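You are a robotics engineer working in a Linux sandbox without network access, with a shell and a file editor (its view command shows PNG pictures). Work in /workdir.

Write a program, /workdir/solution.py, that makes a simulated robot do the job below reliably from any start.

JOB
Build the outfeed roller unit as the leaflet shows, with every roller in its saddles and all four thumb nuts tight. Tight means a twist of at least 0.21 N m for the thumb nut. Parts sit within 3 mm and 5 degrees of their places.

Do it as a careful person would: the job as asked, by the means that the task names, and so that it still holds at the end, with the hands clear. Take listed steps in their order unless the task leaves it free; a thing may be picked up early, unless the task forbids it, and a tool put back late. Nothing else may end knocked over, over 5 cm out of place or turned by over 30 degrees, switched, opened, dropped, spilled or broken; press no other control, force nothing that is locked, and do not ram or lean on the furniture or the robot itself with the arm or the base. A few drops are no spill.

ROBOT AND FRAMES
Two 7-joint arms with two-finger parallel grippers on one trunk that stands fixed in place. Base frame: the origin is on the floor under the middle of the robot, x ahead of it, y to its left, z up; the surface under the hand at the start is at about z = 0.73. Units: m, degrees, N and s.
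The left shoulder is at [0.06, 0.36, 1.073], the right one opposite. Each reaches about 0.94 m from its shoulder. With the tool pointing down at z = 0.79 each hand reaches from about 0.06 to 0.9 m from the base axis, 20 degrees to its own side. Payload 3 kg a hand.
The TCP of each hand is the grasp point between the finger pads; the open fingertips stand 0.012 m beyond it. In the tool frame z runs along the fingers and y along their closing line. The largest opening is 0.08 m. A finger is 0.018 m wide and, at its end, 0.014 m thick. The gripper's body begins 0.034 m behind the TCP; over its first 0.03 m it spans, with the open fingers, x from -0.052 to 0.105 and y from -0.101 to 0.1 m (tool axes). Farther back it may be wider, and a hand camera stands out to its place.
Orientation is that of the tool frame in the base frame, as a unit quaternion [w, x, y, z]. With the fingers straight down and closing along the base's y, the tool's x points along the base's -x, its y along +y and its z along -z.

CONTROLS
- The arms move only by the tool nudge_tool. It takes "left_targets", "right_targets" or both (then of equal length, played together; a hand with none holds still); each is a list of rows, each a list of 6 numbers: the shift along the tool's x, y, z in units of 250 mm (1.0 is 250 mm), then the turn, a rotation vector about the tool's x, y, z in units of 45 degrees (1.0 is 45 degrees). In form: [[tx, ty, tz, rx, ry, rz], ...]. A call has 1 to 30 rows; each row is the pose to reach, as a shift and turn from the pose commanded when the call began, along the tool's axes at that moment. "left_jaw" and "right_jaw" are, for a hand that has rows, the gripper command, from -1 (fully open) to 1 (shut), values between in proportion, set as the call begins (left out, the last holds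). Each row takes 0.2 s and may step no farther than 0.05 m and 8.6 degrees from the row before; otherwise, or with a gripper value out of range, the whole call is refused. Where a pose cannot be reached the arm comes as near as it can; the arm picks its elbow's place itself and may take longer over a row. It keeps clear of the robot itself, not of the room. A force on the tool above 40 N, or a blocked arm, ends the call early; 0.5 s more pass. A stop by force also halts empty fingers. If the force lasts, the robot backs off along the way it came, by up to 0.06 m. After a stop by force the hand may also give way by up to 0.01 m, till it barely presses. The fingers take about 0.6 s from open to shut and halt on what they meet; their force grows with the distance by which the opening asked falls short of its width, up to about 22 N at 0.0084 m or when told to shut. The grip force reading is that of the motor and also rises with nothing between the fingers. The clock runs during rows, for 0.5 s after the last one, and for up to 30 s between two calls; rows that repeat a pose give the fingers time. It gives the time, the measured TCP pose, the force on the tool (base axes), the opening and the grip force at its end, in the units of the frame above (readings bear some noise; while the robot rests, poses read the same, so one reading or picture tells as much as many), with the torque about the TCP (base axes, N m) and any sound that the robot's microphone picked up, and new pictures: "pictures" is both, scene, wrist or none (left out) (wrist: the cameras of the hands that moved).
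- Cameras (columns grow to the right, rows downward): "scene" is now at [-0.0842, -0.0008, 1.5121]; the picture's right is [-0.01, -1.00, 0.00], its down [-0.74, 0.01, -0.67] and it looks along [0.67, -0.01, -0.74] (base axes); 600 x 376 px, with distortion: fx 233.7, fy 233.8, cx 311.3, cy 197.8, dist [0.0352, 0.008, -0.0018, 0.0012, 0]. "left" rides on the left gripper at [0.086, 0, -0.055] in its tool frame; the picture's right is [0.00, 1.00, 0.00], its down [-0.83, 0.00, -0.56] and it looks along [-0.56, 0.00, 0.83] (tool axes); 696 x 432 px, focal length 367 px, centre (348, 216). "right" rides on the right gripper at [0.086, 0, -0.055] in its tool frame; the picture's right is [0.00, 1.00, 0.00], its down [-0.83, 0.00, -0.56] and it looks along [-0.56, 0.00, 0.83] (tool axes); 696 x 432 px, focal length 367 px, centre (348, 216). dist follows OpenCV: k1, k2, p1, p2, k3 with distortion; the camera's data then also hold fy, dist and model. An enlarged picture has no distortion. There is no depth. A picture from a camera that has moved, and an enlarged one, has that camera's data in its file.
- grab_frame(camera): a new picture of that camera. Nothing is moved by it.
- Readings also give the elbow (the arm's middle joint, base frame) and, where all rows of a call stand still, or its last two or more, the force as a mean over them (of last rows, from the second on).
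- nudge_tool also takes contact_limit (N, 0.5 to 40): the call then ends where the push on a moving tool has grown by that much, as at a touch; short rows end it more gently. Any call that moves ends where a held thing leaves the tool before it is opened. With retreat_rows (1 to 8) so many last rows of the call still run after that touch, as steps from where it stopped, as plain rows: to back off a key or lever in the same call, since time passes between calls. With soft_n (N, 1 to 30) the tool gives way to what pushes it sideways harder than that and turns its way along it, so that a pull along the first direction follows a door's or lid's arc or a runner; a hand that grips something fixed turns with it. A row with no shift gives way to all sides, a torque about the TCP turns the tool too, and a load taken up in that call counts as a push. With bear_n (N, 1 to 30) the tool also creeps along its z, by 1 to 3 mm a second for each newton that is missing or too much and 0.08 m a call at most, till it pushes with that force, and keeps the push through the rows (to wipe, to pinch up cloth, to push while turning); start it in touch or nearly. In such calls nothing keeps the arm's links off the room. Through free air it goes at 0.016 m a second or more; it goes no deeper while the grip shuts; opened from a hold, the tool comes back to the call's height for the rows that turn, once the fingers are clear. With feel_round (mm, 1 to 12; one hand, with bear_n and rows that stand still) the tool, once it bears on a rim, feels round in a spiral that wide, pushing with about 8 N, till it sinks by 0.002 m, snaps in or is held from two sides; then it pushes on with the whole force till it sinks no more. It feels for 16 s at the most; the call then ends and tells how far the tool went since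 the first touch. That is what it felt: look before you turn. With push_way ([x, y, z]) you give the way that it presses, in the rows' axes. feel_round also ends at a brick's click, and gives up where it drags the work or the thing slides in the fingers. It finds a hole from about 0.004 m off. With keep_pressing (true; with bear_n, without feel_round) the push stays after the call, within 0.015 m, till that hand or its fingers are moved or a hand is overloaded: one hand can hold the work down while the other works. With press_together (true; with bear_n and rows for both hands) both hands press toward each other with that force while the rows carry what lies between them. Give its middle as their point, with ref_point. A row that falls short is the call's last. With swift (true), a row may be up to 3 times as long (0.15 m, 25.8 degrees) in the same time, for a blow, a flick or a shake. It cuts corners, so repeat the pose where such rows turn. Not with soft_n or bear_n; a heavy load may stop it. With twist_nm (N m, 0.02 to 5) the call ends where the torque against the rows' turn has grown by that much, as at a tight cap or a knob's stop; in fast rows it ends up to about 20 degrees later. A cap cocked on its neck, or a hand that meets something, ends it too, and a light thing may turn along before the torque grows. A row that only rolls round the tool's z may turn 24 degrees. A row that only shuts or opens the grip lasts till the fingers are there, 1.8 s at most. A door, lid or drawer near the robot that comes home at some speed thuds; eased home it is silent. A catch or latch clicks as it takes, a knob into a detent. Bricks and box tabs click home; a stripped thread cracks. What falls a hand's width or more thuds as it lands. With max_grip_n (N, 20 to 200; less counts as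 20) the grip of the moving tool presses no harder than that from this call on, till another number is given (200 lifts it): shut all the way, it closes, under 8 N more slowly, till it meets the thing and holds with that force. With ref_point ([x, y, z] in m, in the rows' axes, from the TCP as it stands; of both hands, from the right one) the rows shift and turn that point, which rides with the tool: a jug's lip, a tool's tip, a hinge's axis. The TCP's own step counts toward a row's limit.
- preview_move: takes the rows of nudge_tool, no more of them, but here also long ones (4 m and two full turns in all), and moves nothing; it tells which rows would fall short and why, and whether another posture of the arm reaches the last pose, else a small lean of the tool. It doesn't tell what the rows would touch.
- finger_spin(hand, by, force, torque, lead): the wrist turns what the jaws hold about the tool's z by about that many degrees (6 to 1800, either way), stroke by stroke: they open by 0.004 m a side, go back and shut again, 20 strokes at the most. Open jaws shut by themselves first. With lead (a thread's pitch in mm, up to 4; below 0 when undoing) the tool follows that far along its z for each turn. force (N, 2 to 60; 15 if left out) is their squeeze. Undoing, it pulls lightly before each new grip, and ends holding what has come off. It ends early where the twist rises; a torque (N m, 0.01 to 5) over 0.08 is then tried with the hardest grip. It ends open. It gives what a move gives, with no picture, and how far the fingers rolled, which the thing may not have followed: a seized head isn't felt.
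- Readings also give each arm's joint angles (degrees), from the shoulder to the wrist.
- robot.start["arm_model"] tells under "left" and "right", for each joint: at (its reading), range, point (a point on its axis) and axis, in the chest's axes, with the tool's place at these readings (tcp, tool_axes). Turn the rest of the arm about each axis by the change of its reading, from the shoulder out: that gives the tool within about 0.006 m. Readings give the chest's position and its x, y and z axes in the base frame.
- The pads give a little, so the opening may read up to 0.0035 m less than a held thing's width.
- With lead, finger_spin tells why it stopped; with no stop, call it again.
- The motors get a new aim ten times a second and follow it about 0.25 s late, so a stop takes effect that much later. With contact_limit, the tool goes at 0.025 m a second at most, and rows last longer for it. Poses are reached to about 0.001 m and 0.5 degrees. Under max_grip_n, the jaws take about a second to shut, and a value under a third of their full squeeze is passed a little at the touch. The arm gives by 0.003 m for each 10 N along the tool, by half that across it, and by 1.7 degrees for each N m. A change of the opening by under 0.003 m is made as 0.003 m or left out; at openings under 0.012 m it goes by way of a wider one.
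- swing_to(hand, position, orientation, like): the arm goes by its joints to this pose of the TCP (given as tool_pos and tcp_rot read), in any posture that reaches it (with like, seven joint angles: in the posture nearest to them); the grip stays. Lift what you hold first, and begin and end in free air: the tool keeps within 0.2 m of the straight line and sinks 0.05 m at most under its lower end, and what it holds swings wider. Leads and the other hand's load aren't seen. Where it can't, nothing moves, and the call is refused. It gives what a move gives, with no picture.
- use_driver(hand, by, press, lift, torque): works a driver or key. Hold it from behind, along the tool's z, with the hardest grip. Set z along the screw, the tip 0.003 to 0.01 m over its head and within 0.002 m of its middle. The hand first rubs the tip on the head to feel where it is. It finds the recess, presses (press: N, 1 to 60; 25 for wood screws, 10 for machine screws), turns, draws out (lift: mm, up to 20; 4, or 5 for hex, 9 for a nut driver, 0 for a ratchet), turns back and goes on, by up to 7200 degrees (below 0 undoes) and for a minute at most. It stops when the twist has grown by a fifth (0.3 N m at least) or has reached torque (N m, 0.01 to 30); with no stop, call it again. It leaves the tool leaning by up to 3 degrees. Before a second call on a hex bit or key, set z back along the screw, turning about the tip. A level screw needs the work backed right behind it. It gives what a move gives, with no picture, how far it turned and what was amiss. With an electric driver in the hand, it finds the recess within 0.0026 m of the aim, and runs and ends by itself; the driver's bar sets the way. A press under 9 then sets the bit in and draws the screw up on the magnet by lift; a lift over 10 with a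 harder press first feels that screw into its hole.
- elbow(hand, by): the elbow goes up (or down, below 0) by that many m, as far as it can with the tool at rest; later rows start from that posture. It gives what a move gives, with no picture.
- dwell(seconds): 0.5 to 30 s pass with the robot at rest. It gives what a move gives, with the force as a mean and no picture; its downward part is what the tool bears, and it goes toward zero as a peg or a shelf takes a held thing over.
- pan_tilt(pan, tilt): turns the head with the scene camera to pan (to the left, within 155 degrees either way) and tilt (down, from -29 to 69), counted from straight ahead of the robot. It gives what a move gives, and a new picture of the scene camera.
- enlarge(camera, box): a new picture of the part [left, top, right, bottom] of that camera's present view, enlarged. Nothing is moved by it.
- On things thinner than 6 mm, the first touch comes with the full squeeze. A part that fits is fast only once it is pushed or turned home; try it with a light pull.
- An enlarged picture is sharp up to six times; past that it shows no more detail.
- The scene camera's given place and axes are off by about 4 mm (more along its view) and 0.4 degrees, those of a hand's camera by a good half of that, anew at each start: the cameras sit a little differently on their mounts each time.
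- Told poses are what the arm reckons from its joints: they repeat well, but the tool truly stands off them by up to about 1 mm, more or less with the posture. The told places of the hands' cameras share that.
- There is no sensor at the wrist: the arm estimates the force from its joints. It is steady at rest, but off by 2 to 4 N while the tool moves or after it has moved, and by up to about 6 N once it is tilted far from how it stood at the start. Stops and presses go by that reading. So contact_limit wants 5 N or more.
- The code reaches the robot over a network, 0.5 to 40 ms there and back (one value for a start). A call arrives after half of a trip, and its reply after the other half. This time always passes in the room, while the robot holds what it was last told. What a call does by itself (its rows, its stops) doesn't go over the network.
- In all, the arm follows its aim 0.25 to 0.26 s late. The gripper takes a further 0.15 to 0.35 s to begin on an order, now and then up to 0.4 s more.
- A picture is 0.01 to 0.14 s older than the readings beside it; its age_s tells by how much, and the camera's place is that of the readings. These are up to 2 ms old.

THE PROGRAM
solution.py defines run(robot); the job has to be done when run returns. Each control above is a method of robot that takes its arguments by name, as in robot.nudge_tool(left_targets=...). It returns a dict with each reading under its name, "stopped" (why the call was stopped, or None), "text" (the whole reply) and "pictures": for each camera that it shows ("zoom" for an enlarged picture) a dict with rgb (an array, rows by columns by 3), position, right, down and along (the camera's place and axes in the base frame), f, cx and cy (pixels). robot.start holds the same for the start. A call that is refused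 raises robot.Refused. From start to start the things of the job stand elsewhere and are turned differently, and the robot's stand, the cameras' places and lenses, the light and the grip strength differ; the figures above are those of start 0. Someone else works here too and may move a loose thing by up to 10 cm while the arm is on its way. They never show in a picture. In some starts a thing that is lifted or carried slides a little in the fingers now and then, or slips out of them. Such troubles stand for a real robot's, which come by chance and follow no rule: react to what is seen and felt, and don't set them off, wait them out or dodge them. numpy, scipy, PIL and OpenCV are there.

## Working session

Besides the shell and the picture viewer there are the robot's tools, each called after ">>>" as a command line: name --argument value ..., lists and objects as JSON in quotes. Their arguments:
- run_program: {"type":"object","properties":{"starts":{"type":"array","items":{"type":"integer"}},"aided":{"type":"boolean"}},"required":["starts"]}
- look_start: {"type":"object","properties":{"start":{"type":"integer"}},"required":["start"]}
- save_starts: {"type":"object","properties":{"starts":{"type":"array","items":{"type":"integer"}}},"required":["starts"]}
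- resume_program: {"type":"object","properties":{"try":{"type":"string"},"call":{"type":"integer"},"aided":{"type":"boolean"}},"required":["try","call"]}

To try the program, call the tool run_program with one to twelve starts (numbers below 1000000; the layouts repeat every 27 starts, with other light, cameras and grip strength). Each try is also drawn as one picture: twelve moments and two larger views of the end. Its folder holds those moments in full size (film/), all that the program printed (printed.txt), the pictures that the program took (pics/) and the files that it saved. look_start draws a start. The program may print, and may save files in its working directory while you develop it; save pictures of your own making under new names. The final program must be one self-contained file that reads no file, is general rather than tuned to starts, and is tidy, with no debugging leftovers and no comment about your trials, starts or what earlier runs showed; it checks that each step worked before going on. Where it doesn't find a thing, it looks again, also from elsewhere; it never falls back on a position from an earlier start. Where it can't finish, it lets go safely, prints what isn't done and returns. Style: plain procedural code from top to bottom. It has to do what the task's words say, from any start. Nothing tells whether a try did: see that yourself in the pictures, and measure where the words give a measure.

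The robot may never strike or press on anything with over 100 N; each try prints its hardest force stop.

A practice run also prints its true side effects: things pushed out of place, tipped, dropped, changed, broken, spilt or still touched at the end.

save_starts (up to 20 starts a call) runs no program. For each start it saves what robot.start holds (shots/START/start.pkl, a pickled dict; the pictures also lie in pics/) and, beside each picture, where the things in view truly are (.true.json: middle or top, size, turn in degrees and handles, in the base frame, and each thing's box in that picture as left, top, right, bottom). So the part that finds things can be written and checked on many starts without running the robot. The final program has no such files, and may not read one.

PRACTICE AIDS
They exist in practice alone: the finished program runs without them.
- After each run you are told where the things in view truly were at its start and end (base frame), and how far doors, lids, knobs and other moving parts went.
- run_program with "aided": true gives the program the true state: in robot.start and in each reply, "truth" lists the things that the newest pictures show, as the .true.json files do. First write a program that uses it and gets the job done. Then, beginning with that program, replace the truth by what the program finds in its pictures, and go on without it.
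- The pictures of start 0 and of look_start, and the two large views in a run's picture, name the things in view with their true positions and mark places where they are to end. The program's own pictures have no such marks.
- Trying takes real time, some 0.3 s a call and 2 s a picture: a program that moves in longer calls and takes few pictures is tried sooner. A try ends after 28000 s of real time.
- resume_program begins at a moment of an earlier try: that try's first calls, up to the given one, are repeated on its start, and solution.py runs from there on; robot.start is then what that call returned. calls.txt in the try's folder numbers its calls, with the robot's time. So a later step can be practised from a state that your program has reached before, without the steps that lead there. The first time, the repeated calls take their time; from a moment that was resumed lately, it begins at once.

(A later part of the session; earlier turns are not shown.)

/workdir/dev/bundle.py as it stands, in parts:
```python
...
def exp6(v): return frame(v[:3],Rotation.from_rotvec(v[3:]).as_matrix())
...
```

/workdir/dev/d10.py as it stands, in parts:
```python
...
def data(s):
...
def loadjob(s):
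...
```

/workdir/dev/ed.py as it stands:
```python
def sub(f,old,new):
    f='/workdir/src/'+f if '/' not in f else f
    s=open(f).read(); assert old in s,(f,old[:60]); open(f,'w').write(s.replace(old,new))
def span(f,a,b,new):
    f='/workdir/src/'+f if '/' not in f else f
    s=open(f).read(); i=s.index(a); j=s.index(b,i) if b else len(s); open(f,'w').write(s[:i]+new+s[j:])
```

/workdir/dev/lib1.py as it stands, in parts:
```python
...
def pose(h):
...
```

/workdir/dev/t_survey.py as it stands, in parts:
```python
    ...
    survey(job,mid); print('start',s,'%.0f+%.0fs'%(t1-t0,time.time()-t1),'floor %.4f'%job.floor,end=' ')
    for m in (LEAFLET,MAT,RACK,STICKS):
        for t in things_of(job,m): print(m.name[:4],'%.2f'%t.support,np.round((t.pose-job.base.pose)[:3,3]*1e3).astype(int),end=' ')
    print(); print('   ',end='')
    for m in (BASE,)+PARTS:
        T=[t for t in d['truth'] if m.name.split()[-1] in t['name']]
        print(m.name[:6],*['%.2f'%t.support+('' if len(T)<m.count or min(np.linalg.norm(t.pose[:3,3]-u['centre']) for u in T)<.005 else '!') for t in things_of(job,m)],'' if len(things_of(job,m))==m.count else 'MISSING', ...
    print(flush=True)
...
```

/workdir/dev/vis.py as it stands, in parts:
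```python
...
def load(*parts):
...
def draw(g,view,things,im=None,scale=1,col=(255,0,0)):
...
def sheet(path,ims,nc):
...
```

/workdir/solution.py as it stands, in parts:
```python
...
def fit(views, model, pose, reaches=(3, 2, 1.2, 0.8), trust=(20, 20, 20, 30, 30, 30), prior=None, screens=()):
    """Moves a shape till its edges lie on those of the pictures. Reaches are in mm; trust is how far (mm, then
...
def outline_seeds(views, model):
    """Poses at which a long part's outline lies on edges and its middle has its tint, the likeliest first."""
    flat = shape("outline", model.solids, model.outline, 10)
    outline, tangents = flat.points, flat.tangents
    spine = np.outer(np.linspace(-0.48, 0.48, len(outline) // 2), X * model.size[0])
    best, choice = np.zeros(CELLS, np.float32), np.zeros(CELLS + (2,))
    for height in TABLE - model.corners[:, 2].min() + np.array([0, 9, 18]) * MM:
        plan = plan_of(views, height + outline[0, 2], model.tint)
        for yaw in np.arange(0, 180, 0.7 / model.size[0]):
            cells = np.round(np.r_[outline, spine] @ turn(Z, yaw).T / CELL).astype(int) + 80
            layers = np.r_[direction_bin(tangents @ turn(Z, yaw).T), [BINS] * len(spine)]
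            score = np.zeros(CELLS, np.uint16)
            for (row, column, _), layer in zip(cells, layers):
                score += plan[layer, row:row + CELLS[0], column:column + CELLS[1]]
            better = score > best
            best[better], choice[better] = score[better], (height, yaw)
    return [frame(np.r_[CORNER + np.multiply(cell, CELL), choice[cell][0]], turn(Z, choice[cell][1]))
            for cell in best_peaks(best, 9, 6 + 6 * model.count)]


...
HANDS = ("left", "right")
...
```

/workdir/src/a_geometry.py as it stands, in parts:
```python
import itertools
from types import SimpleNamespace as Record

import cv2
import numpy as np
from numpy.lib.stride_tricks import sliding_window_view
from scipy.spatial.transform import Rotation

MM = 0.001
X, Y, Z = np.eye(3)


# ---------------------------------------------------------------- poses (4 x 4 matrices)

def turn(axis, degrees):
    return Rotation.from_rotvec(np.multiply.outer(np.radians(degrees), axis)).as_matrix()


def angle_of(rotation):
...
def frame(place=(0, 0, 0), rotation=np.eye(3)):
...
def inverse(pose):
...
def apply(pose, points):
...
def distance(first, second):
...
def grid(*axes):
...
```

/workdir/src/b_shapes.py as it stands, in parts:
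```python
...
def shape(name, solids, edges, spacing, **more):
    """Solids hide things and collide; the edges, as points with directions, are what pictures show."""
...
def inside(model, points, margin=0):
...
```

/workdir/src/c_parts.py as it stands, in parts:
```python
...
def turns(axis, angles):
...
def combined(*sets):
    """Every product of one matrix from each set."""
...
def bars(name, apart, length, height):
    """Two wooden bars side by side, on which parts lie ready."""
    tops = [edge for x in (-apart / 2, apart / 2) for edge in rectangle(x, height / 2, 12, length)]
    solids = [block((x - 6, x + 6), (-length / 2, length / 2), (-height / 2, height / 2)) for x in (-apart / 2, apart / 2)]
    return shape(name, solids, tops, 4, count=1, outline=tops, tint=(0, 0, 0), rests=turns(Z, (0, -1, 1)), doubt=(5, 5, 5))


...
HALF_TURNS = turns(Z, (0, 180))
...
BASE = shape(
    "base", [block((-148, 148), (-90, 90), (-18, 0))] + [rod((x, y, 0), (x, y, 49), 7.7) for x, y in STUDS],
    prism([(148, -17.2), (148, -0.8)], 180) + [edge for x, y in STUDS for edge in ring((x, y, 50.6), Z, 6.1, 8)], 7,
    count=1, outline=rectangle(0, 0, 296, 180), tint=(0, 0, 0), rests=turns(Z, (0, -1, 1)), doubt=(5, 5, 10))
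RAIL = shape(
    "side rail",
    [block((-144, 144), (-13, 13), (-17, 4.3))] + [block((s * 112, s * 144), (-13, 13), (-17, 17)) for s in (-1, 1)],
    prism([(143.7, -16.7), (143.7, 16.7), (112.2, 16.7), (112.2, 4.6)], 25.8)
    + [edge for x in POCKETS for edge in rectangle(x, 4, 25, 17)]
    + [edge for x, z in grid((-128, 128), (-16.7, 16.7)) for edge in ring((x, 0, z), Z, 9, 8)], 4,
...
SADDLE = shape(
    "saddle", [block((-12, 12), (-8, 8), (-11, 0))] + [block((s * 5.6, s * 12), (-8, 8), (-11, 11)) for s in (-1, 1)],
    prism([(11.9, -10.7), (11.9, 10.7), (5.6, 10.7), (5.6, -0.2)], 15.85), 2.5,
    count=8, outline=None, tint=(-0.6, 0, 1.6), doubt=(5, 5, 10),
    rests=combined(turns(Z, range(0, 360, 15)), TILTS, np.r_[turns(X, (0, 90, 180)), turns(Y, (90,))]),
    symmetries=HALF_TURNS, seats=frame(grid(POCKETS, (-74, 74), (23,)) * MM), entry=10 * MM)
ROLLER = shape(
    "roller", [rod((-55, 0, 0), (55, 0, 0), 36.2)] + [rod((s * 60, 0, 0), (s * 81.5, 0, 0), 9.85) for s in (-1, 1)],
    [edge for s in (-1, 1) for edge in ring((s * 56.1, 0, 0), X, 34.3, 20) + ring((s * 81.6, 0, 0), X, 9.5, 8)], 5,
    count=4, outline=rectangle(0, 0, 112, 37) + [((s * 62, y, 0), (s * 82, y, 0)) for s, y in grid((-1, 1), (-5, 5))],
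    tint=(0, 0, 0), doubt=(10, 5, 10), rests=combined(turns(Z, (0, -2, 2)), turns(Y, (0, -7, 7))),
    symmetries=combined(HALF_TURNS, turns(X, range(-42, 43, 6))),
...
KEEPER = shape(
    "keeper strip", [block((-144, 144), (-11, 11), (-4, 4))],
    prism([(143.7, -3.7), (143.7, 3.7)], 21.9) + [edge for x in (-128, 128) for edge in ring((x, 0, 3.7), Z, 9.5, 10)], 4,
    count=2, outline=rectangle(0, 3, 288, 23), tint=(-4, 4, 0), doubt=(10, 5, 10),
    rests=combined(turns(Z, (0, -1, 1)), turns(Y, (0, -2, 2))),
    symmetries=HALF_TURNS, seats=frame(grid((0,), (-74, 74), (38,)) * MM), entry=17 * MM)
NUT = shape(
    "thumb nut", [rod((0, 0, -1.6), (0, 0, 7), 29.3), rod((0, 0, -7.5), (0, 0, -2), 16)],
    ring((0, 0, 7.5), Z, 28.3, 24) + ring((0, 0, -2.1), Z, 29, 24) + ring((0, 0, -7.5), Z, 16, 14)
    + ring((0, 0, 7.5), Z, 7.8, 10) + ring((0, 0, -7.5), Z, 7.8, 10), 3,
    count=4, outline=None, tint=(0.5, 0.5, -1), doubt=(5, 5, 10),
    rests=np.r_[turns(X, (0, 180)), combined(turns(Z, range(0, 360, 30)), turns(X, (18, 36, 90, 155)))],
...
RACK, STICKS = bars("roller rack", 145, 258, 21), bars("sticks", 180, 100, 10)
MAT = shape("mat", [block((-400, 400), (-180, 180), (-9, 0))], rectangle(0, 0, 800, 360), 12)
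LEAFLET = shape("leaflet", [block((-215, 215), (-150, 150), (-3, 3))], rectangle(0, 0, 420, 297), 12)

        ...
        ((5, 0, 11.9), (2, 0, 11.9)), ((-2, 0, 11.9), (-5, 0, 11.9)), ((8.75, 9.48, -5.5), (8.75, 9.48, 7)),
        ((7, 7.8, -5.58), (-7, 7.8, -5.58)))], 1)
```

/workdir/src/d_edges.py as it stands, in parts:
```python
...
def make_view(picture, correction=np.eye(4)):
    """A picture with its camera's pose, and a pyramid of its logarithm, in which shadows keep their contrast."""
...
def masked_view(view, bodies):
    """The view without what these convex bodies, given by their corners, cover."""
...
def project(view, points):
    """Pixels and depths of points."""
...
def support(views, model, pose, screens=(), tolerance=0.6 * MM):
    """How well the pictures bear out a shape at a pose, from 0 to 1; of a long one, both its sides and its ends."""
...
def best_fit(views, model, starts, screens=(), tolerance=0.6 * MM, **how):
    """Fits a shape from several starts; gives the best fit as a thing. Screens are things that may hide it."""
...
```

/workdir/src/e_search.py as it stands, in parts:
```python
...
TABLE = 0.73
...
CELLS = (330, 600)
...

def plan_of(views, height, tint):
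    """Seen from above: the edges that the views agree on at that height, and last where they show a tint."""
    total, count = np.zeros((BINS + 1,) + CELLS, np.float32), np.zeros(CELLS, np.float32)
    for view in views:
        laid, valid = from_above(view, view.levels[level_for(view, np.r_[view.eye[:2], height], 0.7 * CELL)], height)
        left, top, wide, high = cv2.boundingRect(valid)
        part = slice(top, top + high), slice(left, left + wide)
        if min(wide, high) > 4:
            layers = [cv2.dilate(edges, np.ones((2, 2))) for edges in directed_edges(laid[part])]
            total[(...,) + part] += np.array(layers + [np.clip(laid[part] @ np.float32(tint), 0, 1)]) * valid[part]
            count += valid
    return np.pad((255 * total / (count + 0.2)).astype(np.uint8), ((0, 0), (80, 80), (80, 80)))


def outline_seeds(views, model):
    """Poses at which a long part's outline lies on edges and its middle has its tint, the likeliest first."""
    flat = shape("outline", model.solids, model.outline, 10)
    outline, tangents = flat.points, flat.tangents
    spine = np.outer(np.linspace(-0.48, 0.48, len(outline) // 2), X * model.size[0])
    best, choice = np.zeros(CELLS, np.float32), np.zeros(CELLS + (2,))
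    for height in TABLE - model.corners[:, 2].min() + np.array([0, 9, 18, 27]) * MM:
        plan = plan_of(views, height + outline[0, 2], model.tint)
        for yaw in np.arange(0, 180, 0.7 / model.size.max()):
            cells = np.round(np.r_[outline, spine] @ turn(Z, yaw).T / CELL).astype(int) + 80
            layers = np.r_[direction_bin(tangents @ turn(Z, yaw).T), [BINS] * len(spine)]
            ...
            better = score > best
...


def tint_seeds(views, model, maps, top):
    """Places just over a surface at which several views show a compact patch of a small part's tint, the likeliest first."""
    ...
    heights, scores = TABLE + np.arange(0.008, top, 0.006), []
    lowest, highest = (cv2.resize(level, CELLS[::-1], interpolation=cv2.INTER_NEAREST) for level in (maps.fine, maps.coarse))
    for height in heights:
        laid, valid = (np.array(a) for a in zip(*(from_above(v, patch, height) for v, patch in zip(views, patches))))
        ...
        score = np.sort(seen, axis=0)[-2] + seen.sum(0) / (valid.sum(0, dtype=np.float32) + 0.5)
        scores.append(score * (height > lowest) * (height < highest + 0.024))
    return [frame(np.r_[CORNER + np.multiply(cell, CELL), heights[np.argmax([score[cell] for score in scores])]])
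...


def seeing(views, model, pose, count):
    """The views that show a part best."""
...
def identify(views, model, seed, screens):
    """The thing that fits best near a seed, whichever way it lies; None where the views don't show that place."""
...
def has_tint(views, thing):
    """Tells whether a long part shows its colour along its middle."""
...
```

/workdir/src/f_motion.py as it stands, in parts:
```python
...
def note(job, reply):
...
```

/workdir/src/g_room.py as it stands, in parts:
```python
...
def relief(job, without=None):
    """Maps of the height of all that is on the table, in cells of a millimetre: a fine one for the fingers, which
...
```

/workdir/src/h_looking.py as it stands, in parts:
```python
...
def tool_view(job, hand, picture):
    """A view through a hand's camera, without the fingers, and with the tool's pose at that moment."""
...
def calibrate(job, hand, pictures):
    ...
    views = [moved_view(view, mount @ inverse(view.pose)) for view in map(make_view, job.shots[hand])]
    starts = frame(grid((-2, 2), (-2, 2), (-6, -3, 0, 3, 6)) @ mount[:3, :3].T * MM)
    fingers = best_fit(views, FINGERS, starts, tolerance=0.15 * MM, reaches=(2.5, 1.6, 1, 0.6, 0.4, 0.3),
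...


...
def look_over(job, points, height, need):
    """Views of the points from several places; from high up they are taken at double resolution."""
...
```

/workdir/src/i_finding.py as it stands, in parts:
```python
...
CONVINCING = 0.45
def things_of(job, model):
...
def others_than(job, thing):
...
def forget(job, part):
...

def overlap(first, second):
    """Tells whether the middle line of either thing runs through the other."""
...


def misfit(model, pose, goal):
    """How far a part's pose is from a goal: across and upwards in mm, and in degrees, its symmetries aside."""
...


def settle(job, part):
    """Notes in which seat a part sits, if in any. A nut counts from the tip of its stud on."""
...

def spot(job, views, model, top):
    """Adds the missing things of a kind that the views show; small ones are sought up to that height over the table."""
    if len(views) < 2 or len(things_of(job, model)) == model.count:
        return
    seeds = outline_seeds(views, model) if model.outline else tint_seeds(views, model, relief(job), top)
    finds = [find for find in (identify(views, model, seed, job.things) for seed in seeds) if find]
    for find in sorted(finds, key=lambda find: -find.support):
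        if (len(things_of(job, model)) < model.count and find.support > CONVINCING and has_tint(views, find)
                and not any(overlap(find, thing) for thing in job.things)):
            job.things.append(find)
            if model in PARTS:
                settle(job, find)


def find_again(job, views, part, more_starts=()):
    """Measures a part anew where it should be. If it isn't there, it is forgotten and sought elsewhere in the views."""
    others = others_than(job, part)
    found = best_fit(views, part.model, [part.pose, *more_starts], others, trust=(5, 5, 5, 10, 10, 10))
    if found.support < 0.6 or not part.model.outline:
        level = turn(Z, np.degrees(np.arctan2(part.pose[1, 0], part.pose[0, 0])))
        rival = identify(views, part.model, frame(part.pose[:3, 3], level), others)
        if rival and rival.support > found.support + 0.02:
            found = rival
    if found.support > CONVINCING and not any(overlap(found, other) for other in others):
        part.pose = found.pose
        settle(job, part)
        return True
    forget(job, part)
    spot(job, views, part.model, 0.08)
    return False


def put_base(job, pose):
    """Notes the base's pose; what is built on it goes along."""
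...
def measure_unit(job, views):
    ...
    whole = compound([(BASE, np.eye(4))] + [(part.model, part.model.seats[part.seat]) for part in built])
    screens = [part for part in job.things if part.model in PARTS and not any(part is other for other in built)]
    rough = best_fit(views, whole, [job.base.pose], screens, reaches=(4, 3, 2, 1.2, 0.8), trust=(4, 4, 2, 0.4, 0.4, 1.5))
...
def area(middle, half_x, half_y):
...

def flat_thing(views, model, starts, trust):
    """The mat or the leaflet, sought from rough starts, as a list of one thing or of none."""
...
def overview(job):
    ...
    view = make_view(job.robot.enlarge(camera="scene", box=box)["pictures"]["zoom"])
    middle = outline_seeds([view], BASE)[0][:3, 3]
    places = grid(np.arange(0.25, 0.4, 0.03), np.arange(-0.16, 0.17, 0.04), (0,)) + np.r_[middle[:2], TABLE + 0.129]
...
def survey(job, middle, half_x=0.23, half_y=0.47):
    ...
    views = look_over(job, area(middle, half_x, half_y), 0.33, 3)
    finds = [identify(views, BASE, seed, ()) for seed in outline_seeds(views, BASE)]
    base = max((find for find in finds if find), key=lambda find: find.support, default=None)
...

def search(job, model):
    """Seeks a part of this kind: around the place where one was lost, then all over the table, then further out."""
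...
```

View /workdir/v/a.png

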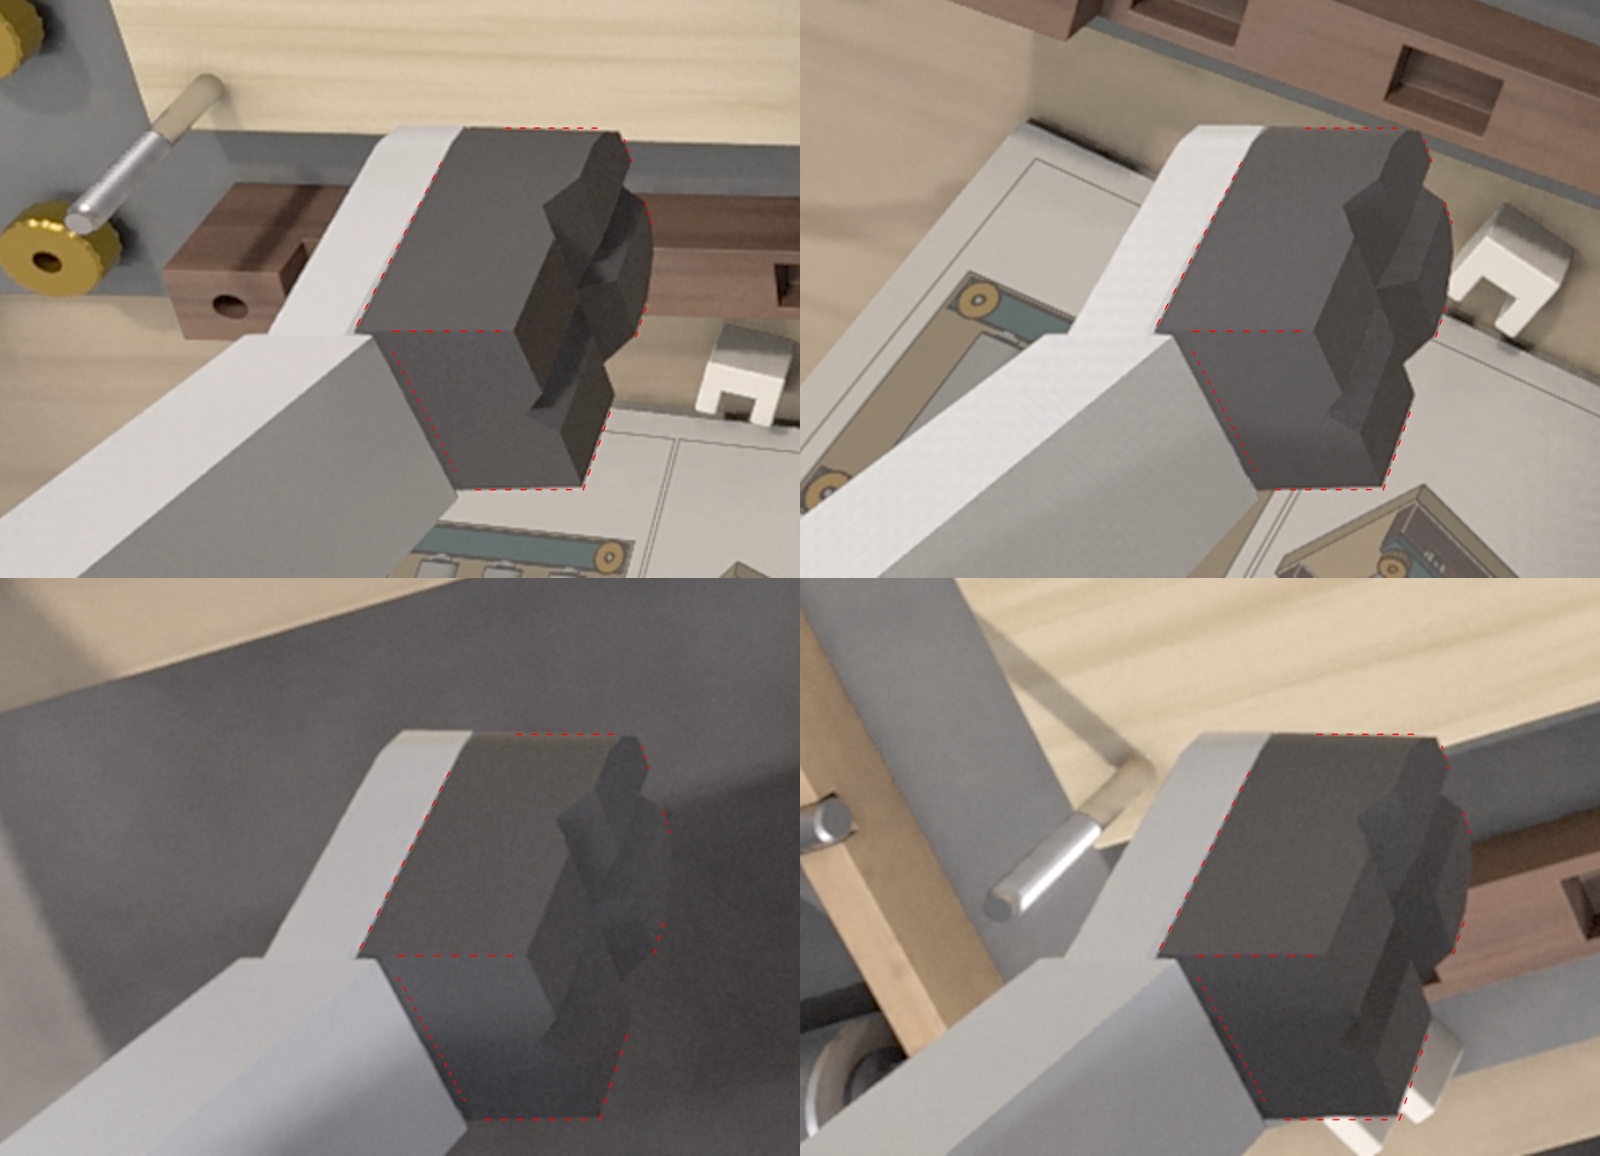

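```bash
cd /workdir; PYTHONPATH=dev python3 - <<'EOF'
from ed import *
sub('c_parts.py',"((7, 7.8, -5.58), (-7, 7.8, -5.58))","((7, 8.4, -5.58), (-7, 8.4, -5.58))")
sub('h_looking.py',"grid((-2, 2), (-2, 2), (-6, -3, 0, 3, 6))","grid((-3.5, 0, 3.5), (-3.5, 0, 3.5), (-6, -2, 2, 6))")
sub('c_parts.py',"return shape(name, solids, tops, 4, count=1, outline=tops, tint=(0, 0, 0), rests=turns(Z, (0, -1, 1)), doubt=(5, 5, 5))","return shape(name, solids, tops, 4)")
sub('e_search.py',"0.7 / model.size.max())","0.7 / model.size[0])")
sub('e_search.py','''def plan_of(views, height, tint):
    """Seen from above: the edges that the views agree on at that height, and last where they show a tint."""''','''def on_grid(heights):
    return cv2.resize(heights, CELLS[::-1], interpolation=cv2.INTER_NEAREST)


def plan_of(views, height, tint, free):
    """Seen from above, on the free cells: the edges that the views agree on at that height, and last where they show a tint."""''')
sub('e_search.py',"(255 * total / (count + 0.2))","(255 * free * total / (count + 0.2))")
sub('e_search.py',"def outline_seeds(views, model):","def outline_seeds(views, model, maps):")
sub('e_search.py',"plan = plan_of(views, height + outline[0, 2], model.tint)","plan = plan_of(views, height + outline[0, 2], model.tint, on_grid(maps.fine) < height + outline[0, 2] - 5 * MM)")
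sub('e_search.py',"    lowest, highest = (cv2.resize(level, CELLS[::-1], interpolation=cv2.INTER_NEAREST) for level in (maps.fine, maps.coarse))\n","    lowest, highest = on_grid(maps.fine), on_grid(maps.coarse) + 0.024\n")
sub('e_search.py',"(height < highest + 0.024)","(height < highest)")
span('i_finding.py','def spot','def find_again','''def spot(job, views, model, top):
    """Adds the missing parts of a kind that the views show; small ones are sought up to that height over the table.
    Each round takes the clearest finds, which then no longer draw seeds from the others."""
    for least in (0.56, CONVINCING):
        if len(views) < 2 or len(things_of(job, model)) == model.count:
            return
        maps, finds = relief(job), []
        for seed in outline_seeds(views, model, maps) if model.outline else tint_seeds(views, model, maps, top):
            find = identify(views, model, seed, job.things)
            if find and find.support > least and has_tint(views, find):
                finds.append(find)
                add_part(job, find, 0.62)
            if len(things_of(job, model)) == model.count:
                return
        for find in sorted(finds, key=lambda find: -find.support):
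            add_part(job, find, least)


def add_part(job, find, least):
    if find.support > least and len(things_of(job, find.model)) < find.model.count:
        if not any(overlap(find, thing) for thing in job.things):
            job.things.append(find)
            settle(job, find)


''')
span('i_finding.py','def flat_thing','def search','''def find_obstacle(job, views, model, starts, reaches, trust):
    """Seeks a thing that only stands in the way, from rough starts."""
    job.things = [thing for thing in job.things if thing.model is not model]
    found = best_fit(views, model, starts, job.things, 2.5 * MM, reaches=reaches, trust=trust)
    if found.support > 0.35:
        job.things.append(found)


def overview(job):
    """Finds the middle of the work and the leaflet, roughly, with the head's camera."""
    high, wide = note(job, job.robot.pan_tilt(pan=0, tilt=40))["pictures"]["scene"]["rgb"].shape[:2]
    box = [wide * 2 // 9, high * 2 // 9, wide * 7 // 9, high * 7 // 9]
    view = make_view(job.robot.enlarge(camera="scene", box=box)["pictures"]["zoom"])
    middle = outline_seeds([view], BASE, relief(job))[0][:3, 3]
    places = grid(np.arange(0.25, 0.4, 0.03), np.arange(-0.16, 0.17, 0.04), (0,)) + np.r_[middle[:2], TABLE + 0.129]
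    starts = combined(frame(places), frame(rotation=turns(Z, (-97, -90, -83)) @ turn(X, 60)))
    find_obstacle(job, [view], LEAFLET, starts, (25, 15, 8, 4), (30, 30, 1, 0.5, 0.5, 8))
    return middle


def survey(job, middle, half_x=0.23, half_y=0.47):
    """Looks over the table from high up and finds all loose things afresh. Tells whether the base was found."""
    views = look_over(job, area(middle, half_x, half_y), 0.33, 3)
    bare = Record(floor=TABLE, things=things_of(job, LEAFLET))
    finds = [identify(views, BASE, seed, ()) for seed in outline_seeds(views, BASE, relief(bare))[:6]]
    base = max((find for find in finds if find), key=lambda find: find.support, default=None)
    if base is None or base.support < CONVINCING:
        return False
    job.base = job.base or base
    poses = base.pose @ frame(rotation=HALF_TURNS)
    put_base(job, poses[np.argmax(poses[:, :3, 0] @ job.base.pose[:3, 0])])
    job.things = [job.base] + [thing for thing in job.things if thing.seat is not None or thing.model is LEAFLET]
    starts = job.base.pose @ frame(grid((-0.04, 0, 0.04), (-0.04, 0, 0.04), (-0.018,)))
    find_obstacle(job, views, MAT, starts, (25, 15, 8, 4, 2.5), (40, 40, 0.5, 0.1, 0.1, 5))
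    job.floor = min(thing.pose[2, 3] - thing.model.corners[:, 2].min().__abs__() for thing in [job.base] + things_of(job, MAT))
    for model in (KEEPER, RAIL, ROLLER):
        spot(job, views, model, 0.035)
    for mat in things_of(job, MAT):
        for model, aside in ((RACK, 0.28), (STICKS, 0.34)):
            starts = mat.pose @ frame(grid((-aside, aside), (-0.02, 0, 0.02), (model.size[2] / 2,)), turn(Z, 90 * (model is STICKS)))
            find_obstacle(job, views, model, starts, (8, 5, 3), (15, 15, 0.5, 0.1, 0.1, 2))
    for model in (NUT, SADDLE):
        spot(job, views, model, 0.035)
    return True


''')
sub('i_finding.py'," - thing.model.corners[:, 2].min().__abs__()"," + thing.model.corners[:, 2].min()")
EOF
export OMP_NUM_THREADS=1 OPENBLAS_NUM_THREADS=1; (python3 dev/t_survey.py 0 1 2 3 5 6 > /tmp/o1 2>&1 &  python3 dev/t_survey.py 7 8 9 10 12 13 > /tmp/o2 2>&1; wait); cat /tmp/o1 /tmp/o2
```

```text
start 0 2+34s floor 0.7285 mat 0.78 [ -7   0 -19] roll 0.77 [-27 279  -8] stic 0.90 [  -8 -340  -14] 
   base 0.77 | side r 0.72 0.77 | saddle 0.77 0.75 0.81 0.65 0.80 0.69 0.65 0.58! | roller 0.71 0.67 0.64 0.64 | keeper 0.80 0.77 | thumb  0.74 0.78 0.75 0.75 | 
start 1 1+23s floor 0.7284 mat 0.78 [ -8   0 -19] roll 0.75 [-27 280  -8] stic 0.92 [  -8 -340  -14] 
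   base 0.82 | side r 0.74 0.71 | saddle 0.65 0.69 0.68 0.82 0.73 0.76 0.75 0.77 | roller 0.66 0.69 0.58 0.57 | keeper 0.81 0.80 | thumb  0.74 0.78 0.72 0.72 | 
start 2 1+71s floor 0.7286 mat 0.78 [ -7   0 -19] roll 0.76 [-28 281  -7] stic 0.86 [  -7 -340  -14] 
   base 0.59 | side r 0.76 0.55 | saddle 0.64 0.61 0.57 0.55 0.54 0.54 0.54 0.49 | roller 0.66 0.66 0.65 0.64 | keeper 0.60 0.59 | thumb  0.65 0.58 0.57 0.53 | 
start 3 2+26s floor 0.7280 mat 0.83 [ -8   0 -19] roll 0.78 [-28 280  -8] stic 0.92 [  -8 -340  -14] 
   base 0.74 | side r 0.76 0.73 | saddle 0.79 0.79 0.75 0.80 0.78 0.76 0.73 0.79 | roller 0.75 0.72 0.70 0.59 | keeper 0.81 0.84 | thumb  0.77 0.81 0.76 0.76 | 
start 5 2+23s floor 0.7287 mat 0.82 [ -8   1 -19] roll 0.76 [-28 280  -9] stic 0.92 [  -9 -340  -13] 
   base 0.79 | side r 0.68 0.75 | saddle 0.71 0.75 0.72 0.75 0.75 0.74 0.81 0.72 | roller 0.72 0.66 0.67 0.69 | keeper 0.81 0.80 | thumb  0.74 0.76 0.70 0.77 | 
start 6 3+22s floor 0.7293 mat 0.82 [ -8   0 -19] roll 0.78 [-28 280  -8] stic 0.91 [  -8 -339  -14] 
   base 0.80 | side r 0.75 0.72 | saddle 0.76 0.69 0.73 0.77 0.74 0.70 0.72 0.72 | roller 0.65 0.71 0.69 0.67 | keeper 0.75 0.80 | thumb  0.68 0.72 0.76 0.77 | 
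start 7 2+37s floor 0.7289 mat 0.82 [ -8   0 -20] roll 0.78 [-27 279  -8] stic 0.93 [  -8 -340  -14] 
   base 0.81 | side r 0.74 0.82 | saddle 0.71 0.81 0.77 0.81 0.82 0.82 0.84 0.81 | roller 0.68 0.69 0.67 0.54 | keeper 0.84 0.87 | thumb  0.74 0.74 0.74 0.74 | 
start 8 1+36s floor 0.7294 mat 0.76 [ -8   0 -19] roll 0.73 [-29 281  -8] stic 0.91 [  -8 -340  -14] 
   base 0.74 | side r 0.69 0.68 | saddle 0.65 0.75 0.71 0.75 0.73 0.71 0.75 0.59! | roller 0.65 0.62 0.61 0.61 | keeper 0.77 0.78 | thumb  0.73 0.75 0.67 0.66 | 
start 9 1+31s floor 0.7288 mat 0.84 [ -8  -1 -19] roll 0.77 [-28 280  -7] stic 0.92 [  -8 -341  -14] 
   base 0.68 | side r 0.76 0.72 | saddle 0.74 0.75 0.74 0.71 0.78 0.68 0.78 0.73 | roller 0.71 0.70 0.64 0.54 | keeper 0.77 0.80 | thumb  0.75 0.79 0.75 0.77 | 
start 10 1+25s floor 0.7293 mat 0.77 [ -8  -1 -18] roll 0.77 [-28 280  -8] stic 0.90 [  -8 -341  -13] 
   base 0.75 | side r 0.65 0.74 | saddle 0.69 0.74 0.67 0.74 0.75 0.71 0.71 0.65 | roller 0.66 0.67 0.65 0.67 | keeper 0.69 0.72 | thumb  0.71 0.71 0.71 0.68 | 
start 12 1+34s floor 0.7281 mat 0.76 [ -8   0 -19] roll 0.78 [-28 279  -8] stic 0.92 [  -8 -340  -13] 
   base 0.80 | side r 0.74 0.80 | saddle 0.74 0.73 0.77 0.74 0.70 0.76 0.77 0.73 | roller 0.67 0.67 0.61 MISSING| keeper 0.81 0.78 | thumb  0.71 0.74 0.76 0.69 | 
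start 13 1+29s floor 0.7291 mat 0.77 [ -8   0 -19] roll 0.74 [-27 280  -8] stic 0.91 [  -8 -340  -13] 
   base 0.71 | side r 0.76 0.64 | saddle 0.74 0.70 0.74 0.71 0.67 0.75 0.74 0.74 | roller 0.73 0.73 0.73 0.64 | keeper 0.80 0.79 | thumb  0.73 0.75 0.70 0.70 | 
```

```bash
cd /workdir; cat > /tmp/a.py <<'EOF'
import sys; sys.path.insert(0,'/workdir/dev')
from d10 import *
np.set_printoptions(precision=3,suppress=True,linewidth=200)
ims=[]
def crop(v,P,things,r=110,sc=2):
    c=project(v,P[None])[0][0].astype(int); im=np.pad(draw(g,v,things,scale=sc),((r*sc,r*sc),(r*sc,r*sc),(0,0)))
    return im[c[1]*sc:(c[1]+2*r)*sc,c[0]*sc:(c[0]+2*r)*sc]
for s in (0,8):
    _,V,d=data(s); job=loadjob(s); t=things_of(job,SADDLE)[-1]
    print(t.pose[:3,3],[u['centre'] for u in d['truth'] if 'saddle' in u['name'] and min(np.linalg.norm(x.pose[:3,3]-u['centre']) for x in job.things)>.005])
    for v in seeing(V,SADDLE,t.pose,3): ims.append(crop(v,t.pose[:3,3],[(SADDLE,t.pose)]))
sheet('/workdir/v/a.png',ims,3)
_,V,d=data(12); job=loadjob(12); mid=job.base.pose[:3,3]
places = grid(np.arange(0.25, 0.4, 0.03), np.arange(-0.16, 0.17, 0.04), (0,)) + np.r_[mid[:2], TABLE + 0.129]
starts = combined(frame(places), frame(rotation=turns(Z, (-97, -90, -83)) @ turn(X, 60)))
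f=best_fit([make_view(d['scene'])],LEAFLET,starts,(),2.5*MM,reaches=(25,15,8,4),trust=(30,30,1,.5,.5,8)); print(f.support,f.pose[:3,3]-mid,f.pose[:3,0])
f=best_fit(V,LEAFLET,[f.pose],(),2.5*MM,reaches=(25,15,8,4),trust=(30,30,1,.5,.5,8)); print(f.support,f.pose[:3,3]-mid,f.pose[:3,0])
job.things.append(f)
sheet('/workdir/v/b.png',[draw(g,Record(**vars(make_view(d['scene'])),rgb=d['scene']['rgb']),[(LEAFLET,f.pose)],scale=2)],1)
for p in outline_seeds(V,ROLLER,relief(job)): print(p[:3,3],round(np.degrees(np.arctan2(p[1,0],p[0,0]))),end=' ')
EOF
python3 /tmp/a.py
```

```text
[ 0.551 -0.315  0.743] [[0.599, -0.181, 0.75]]
[ 0.588 -0.359  0.744] [[0.617, -0.303, 0.75]]
0.0 [ 0.25  -0.16   0.103] [-0.122 -0.993  0.   ]
0.0 [ 0.25  -0.16   0.103] [-0.122 -0.993  0.   ]
[ 0.645 -0.328  0.766] 0 [0.51  0.025 0.766] 90 [ 0.575 -0.328  0.766] 0 [ 0.588 -0.328  0.766] 0 [ 0.643 -0.31   0.766] 0 [ 0.59  -0.31   0.766] 0 [0.445 0.295 0.775] 99 [ 0.643 -0.347  0.766] 0 [ 0.573 -0.31   0.766] 0 [ 0.512 -0.045  0.766] 86 [ 0.588 -0.347  0.766] 0 [0.76  0.05  0.766] 112 [ 0.488 -0.012  0.766] 90 [ 0.512 -0.078  0.766] 90 [0.59  0.295 0.775] 90 [0.753 0.07  0.766] 112 [0.775 0.005 0.766] 99 [0.488 0.03  0.766] 90 [ 0.555 -0.352  0.775] 0 [0.623 0.295 0.775] 90 [ 0.78  -0.01   0.766] 112 [ 0.617 -0.295  0.766] 0 [ 0.69  -0.352  0.775] 176 [ 0.603 -0.295  0.766] 0 [ 0.643 -0.295  0.766] 0 [ 0.585 -0.295  0.766] 0 [0.552 0.288 0.775] 90 [0.723 0.075 0.766] 99 [0.805 0.3   0.766] 13 [0.58  0.215 0.775] 0 
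```

View /workdir/v/a.png

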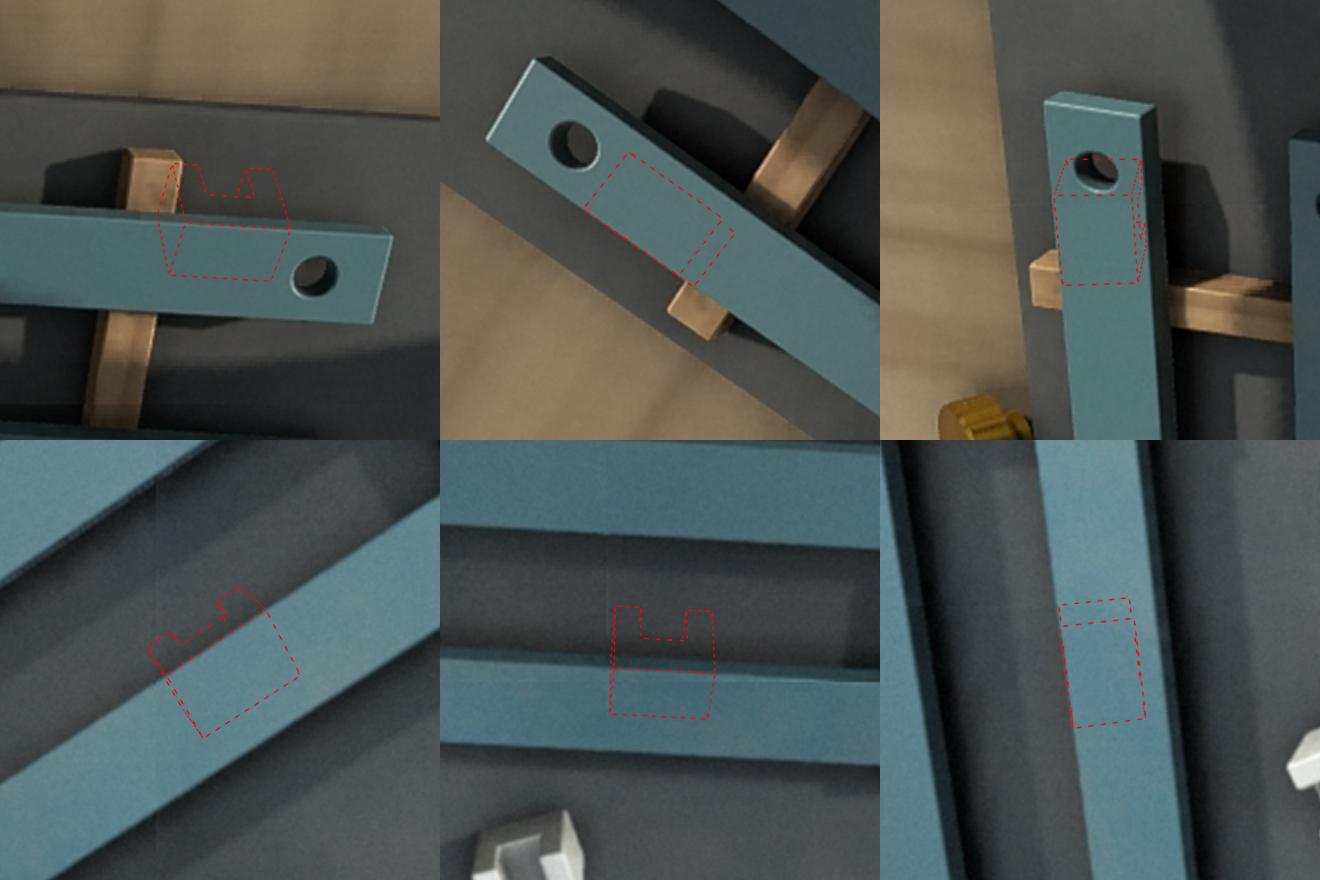

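View /workdir/v/b.png

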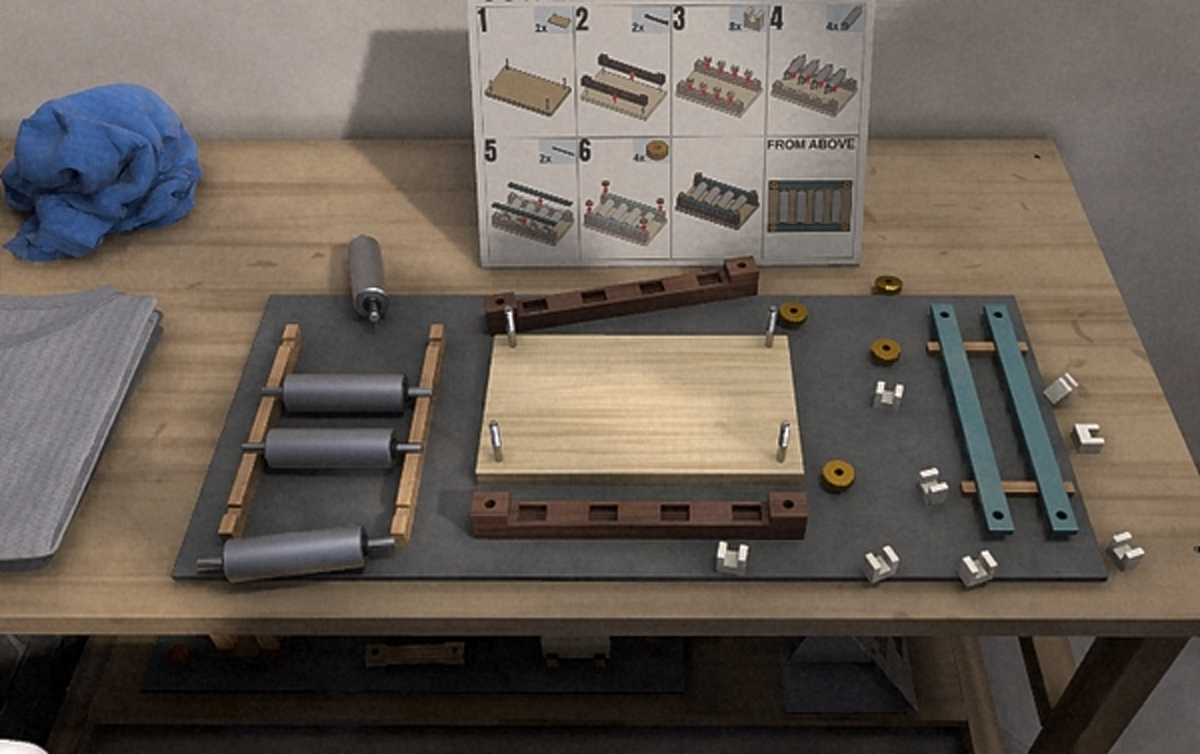

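```bash
cd /workdir; PYTHONPATH=dev python3 - <<'EOF'
from ed import *
sub('c_parts.py',"(-150, 150), (-3, 3))]","(-150, 150), (-6, 0))]")
sub('e_search.py','''def on_grid(heights):
    return cv2.resize(heights, CELLS[::-1], interpolation=cv2.INTER_NEAREST)


def plan_of(views, height, tint, free):
    """Seen from above, on the free cells: the edges''','''def plan_of(views, height, tint):
    """Seen from above: the edges''')
sub('e_search.py',"(255 * free * total","(255 * total")
sub('e_search.py',"def outline_seeds(views, model, maps):","def outline_seeds(views, model):")
sub('e_search.py',", model.tint, on_grid(maps.fine) < height + outline[0, 2] - 5 * MM)",", model.tint)")
sub('e_search.py',"    lowest, highest = on_grid(maps.fine), on_grid(maps.coarse) + 0.024\n","    lowest, highest = (cv2.resize(level, CELLS[::-1], interpolation=cv2.INTER_NEAREST) for level in (maps.fine, maps.coarse))\n")
sub('e_search.py',"(height < highest)","(height < highest + 0.024)")
sub('i_finding.py',"outline_seeds([view], BASE, relief(job))","outline_seeds([view], BASE)")
sub('i_finding.py',"    bare = Record(floor=TABLE, things=things_of(job, LEAFLET))\n","")
sub('i_finding.py',"outline_seeds(views, BASE, relief(bare))","outline_seeds(views, BASE)")
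sub('i_finding.py','''        maps, finds = relief(job), []
        for seed in outline_seeds(views, model, maps) if model.outline else tint_seeds(views, model, maps, top):
''','''        known = [apply(thing.pose, solid.corners + 2 * MM * np.sign(solid.corners - solid.corners.mean(0)))
                 for thing in job.things if thing.seat is None and thing.model is not BASE and thing.model is not MAT
                 for solid in thing.model.solids]
        rest, finds = [masked_view(view, known) for view in views], []
        for seed in outline_seeds(rest, model) if model.outline else tint_seeds(rest, model, relief(job), top):
''')
span('i_finding.py','def overlap','def misfit','''def is_possible(job, part):
    """Tells whether a part can be where it seems: in a free seat, or not inside anything else."""
    points = apply(part.pose, np.r_[part.model.points, 0.5 * part.model.points])
    return part.seat is not None or all(
        inside(other.model, apply(inverse(other.pose), points), -1.5 * MM).mean() < 0.12
        and distance(other.pose, part.pose) > 0.01 for other in others_than(job, part))


''')
span('i_finding.py','def add_part','def find_again','''def add_part(job, find, least):
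    if find.support > least and len(things_of(job, find.model)) < find.model.count and all(find is not t for t in job.things):
        settle(job, find)
        if is_possible(job, find):
            job.things.append(find)


''')
sub('i_finding.py','''    if found.support > CONVINCING and not any(overlap(found, other) for other in others):
        part.pose = found.pose
        settle(job, part)
        return True
    forget(job, part)
''','''    if found.support > CONVINCING:
        part.pose = found.pose
        settle(job, part)
        if is_possible(job, part):
            return True
    forget(job, part)
''')
sub('i_finding.py','''    starts = job.base.pose @ frame(grid((-0.04''','''    for leaflet in things_of(job, LEAFLET):
        leaflet.pose = fit(views, LEAFLET, leaflet.pose, (8, 5, 3), (8, 8, 1, 0.5, 0.5, 2))
    starts = job.base.pose @ frame(grid((-0.04''')
sub('a_geometry.py',"from types import SimpleNamespace as Record\n","")
sub('a_geometry.py',"from numpy.lib.stride_tricks import sliding_window_view\n","")
sub('a_geometry.py',"X, Y, Z = np.eye(3)\n",'''X, Y, Z = np.eye(3)


class Record:
    """A few named values."""

    def __init__(self, **values):
        vars(self).update(values)
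''')
sub('i_finding.py'," and all(find is not t for t in job.things)"," and find not in job.things")
sub('i_finding.py',"thing.model is not BASE and thing.model is not MAT","thing.model not in (BASE, MAT)")
sub('i_finding.py',"not any(part is other for other in built)","part not in built")
sub('dev/t_survey.py',"for m in (LEAFLET,MAT,RACK,STICKS)","for m in (LEAFLET,)")
sub('dev/t_survey.py',"    print(); print('   ',end='')\n","")
sub('dev/t_survey.py',"print(m.name[:6],*['%.2f'%t.support+","print(m.name[:3],*['%.0f'%(100*t.support)+")
EOF
export OMP_NUM_THREADS=1 OPENBLAS_NUM_THREADS=1; (python3 dev/t_survey.py 0 1 2 3 5 6 > /tmp/o1 2>&1 &  python3 dev/t_survey.py 7 8 9 10 12 13 > /tmp/o2 2>&1; wait); cat /tmp/o1 /tmp/o2
```

```text
start 0 3+53s floor 0.7285 leaf 0.81 [314 -38 104] bas 77 | sid 72 77 | sad 77 75 81 65 80 69 65 53! | rol 71 67 64 64 | kee 80 77 | thu 74 78 75 75 | 
start 1 2+20s floor 0.7284 leaf 0.79 [321  69 103] bas 82 | sid 74 71 | sad 65 69 68 82 73 76 75 77 | rol 66 69 58 57 | kee 81 80 | thu 74 78 72 72 | 
start 2 2+91s floor 0.7286 leaf 0.74 [320 -11 104] bas 59 | sid 76 55 | sad 64 61 57 55 54 54 54 49 | rol 66 66 65 64 | kee 60 59 | thu 65 58 57 53 | 
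start 3 3+25s floor 0.7280 leaf 0.77 [327 -31 103] bas 74 | sid 76 73 | sad 79 79 75 80 78 76 73 79 | rol 75 72 70 59 | kee 81 84 | thu 77 81 76 76 | 
start 5 4+20s floor 0.7287 leaf 0.77 [317 -26 102] bas 79 | sid 68 75 | sad 71 75 72 75 75 74 81 72 | rol 72 66 67 69 | kee 81 80 | thu 74 76 70 77 | 
start 6 2+15s floor 0.7293 leaf 0.77 [306  56 101] bas 80 | sid 75 72 | sad 76 69 73 77 74 70 72 72 | rol 65 71 69 67 | kee 75 80 | thu 68 72 76 77 | 
start 7 3+30s floor 0.7289 leaf 0.77 [345  43 102] bas 81 | sid 74 82 | sad 71 81 77 81 82 82 84 81 | rol 68 69 67 54 | kee 84 87 | thu 74 74 74 74 | 
start 8 2+53s floor 0.7294 leaf 0.73 [329  58 102] bas 74 | sid 69 68 | sad 65 75 71 75 73 71 75 54 | rol 65 62 61 61 | kee 77 78 | thu 73 75 67 66 | 
start 9 2+32s floor 0.7288 leaf 0.64 [318 -38 103] bas 68 | sid 76 72 | sad 74 75 74 71 78 68 78 73 | rol 71 70 64 54 | kee 77 80 | thu 75 79 75 77 | 
start 10 3+21s floor 0.7293 leaf 0.72 [300 -29 104] bas 75 | sid 65 74 | sad 69 74 67 74 75 71 71 65 | rol 66 67 65 67 | kee 69 72 | thu 71 71 71 68 | 
start 12 2+24s floor 0.7281 leaf 0.79 [299 -32 105] bas 80 | sid 74 80 | sad 74 73 77 74 70 76 77 73 | rol 67 67 64 61 | kee 81 78 | thu 71 74 76 69 | 
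start 13 2+20s floor 0.7291 leaf 0.82 [315 -40 103] bas 71 | sid 76 64 | sad 74 70 74 71 67 75 74 74 | rol 73 73 73 64 | kee 80 79 | thu 73 75 70 70 | 
```

```bash
cd /workdir; cat > /tmp/a.py <<'EOF'
import sys; sys.path.insert(0,'/workdir/dev')
from d10 import *
from bundle import exp6
cams=pickle.load(open('/workdir/dev/cams.pkl','rb'))
np.set_printoptions(precision=3,suppress=True,linewidth=200)
ims=[]
def crop(v,P,things,r=70,sc=2):
    c=project(v,P[None])[0][0].astype(int); im=np.pad(draw(g,v,things,scale=sc),((r*sc,r*sc),(r*sc,r*sc),(0,0)))
    return im[c[1]*sc:(c[1]+2*r)*sc,c[0]*sc:(c[0]+2*r)*sc]
for s,P in ((0,(0.599, -0.181, 0.75)),(0,None),(8,None),(2,None)):
    j,V,d=data(s); job=loadjob(s); t=things_of(job,SADDLE)[-1]
    if P: 
        t=identify(V,SADDLE,frame(P),()); job.things=[x for x in job.things if x.model is not SADDLE]
        print(t.support,[i for i,p in enumerate(tint_seeds(V,SADDLE,relief(job),.035)) if np.linalg.norm(p[:3,3]-P)<.015])
    vs=seeing(V,SADDLE,t.pose,4); print(s,t.pose[:3,3],['%.2f'%support([v],SADDLE,t.pose) for v in vs],['%.2f'%best_fit([v],SADDLE,[t.pose],reaches=(1.2,.8),trust=(1,1,1,1,1,1)).support for v in vs])
    for v in vs: ims.append(crop(v,t.pose[:3,3],[(SADDLE,t.pose)]))
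    ims+=[ims[0]*0]*(4-len(vs))
    if s==2:
        j.corrections={h:exp6(cams[2,h]) for h in HANDS}; V2=[tool_view(j,h,p) for h,p,_ in d['shots']]
        print(['%.2f'%identify(V2,x.model,frame(x.pose[:3,3]),()).support for x in things_of(job,SADDLE)])
sheet('/workdir/v/a.png',ims,4)
EOF
python3 /tmp/a.py
```

```text
0.7305011793508909 []
0 [ 0.599 -0.181  0.749] ['0.84', '0.73', '0.72', '0.67'] ['0.85', '0.75', '0.81', '0.76']
0 [ 0.506 -0.142  0.767] ['0.40', '0.60'] ['0.40', '0.60']
8 [ 0.617 -0.303  0.749] ['0.50', '0.53', '0.64', '0.45'] ['0.54', '0.55', '0.64', '0.46']
2 [ 0.912 -0.178  0.737] ['0.77', '0.37', '0.41'] ['0.78', '0.68', '0.61']
['0.67', '0.67', '0.69', '0.67', '0.69', '0.67', '0.63', '0.65']
```

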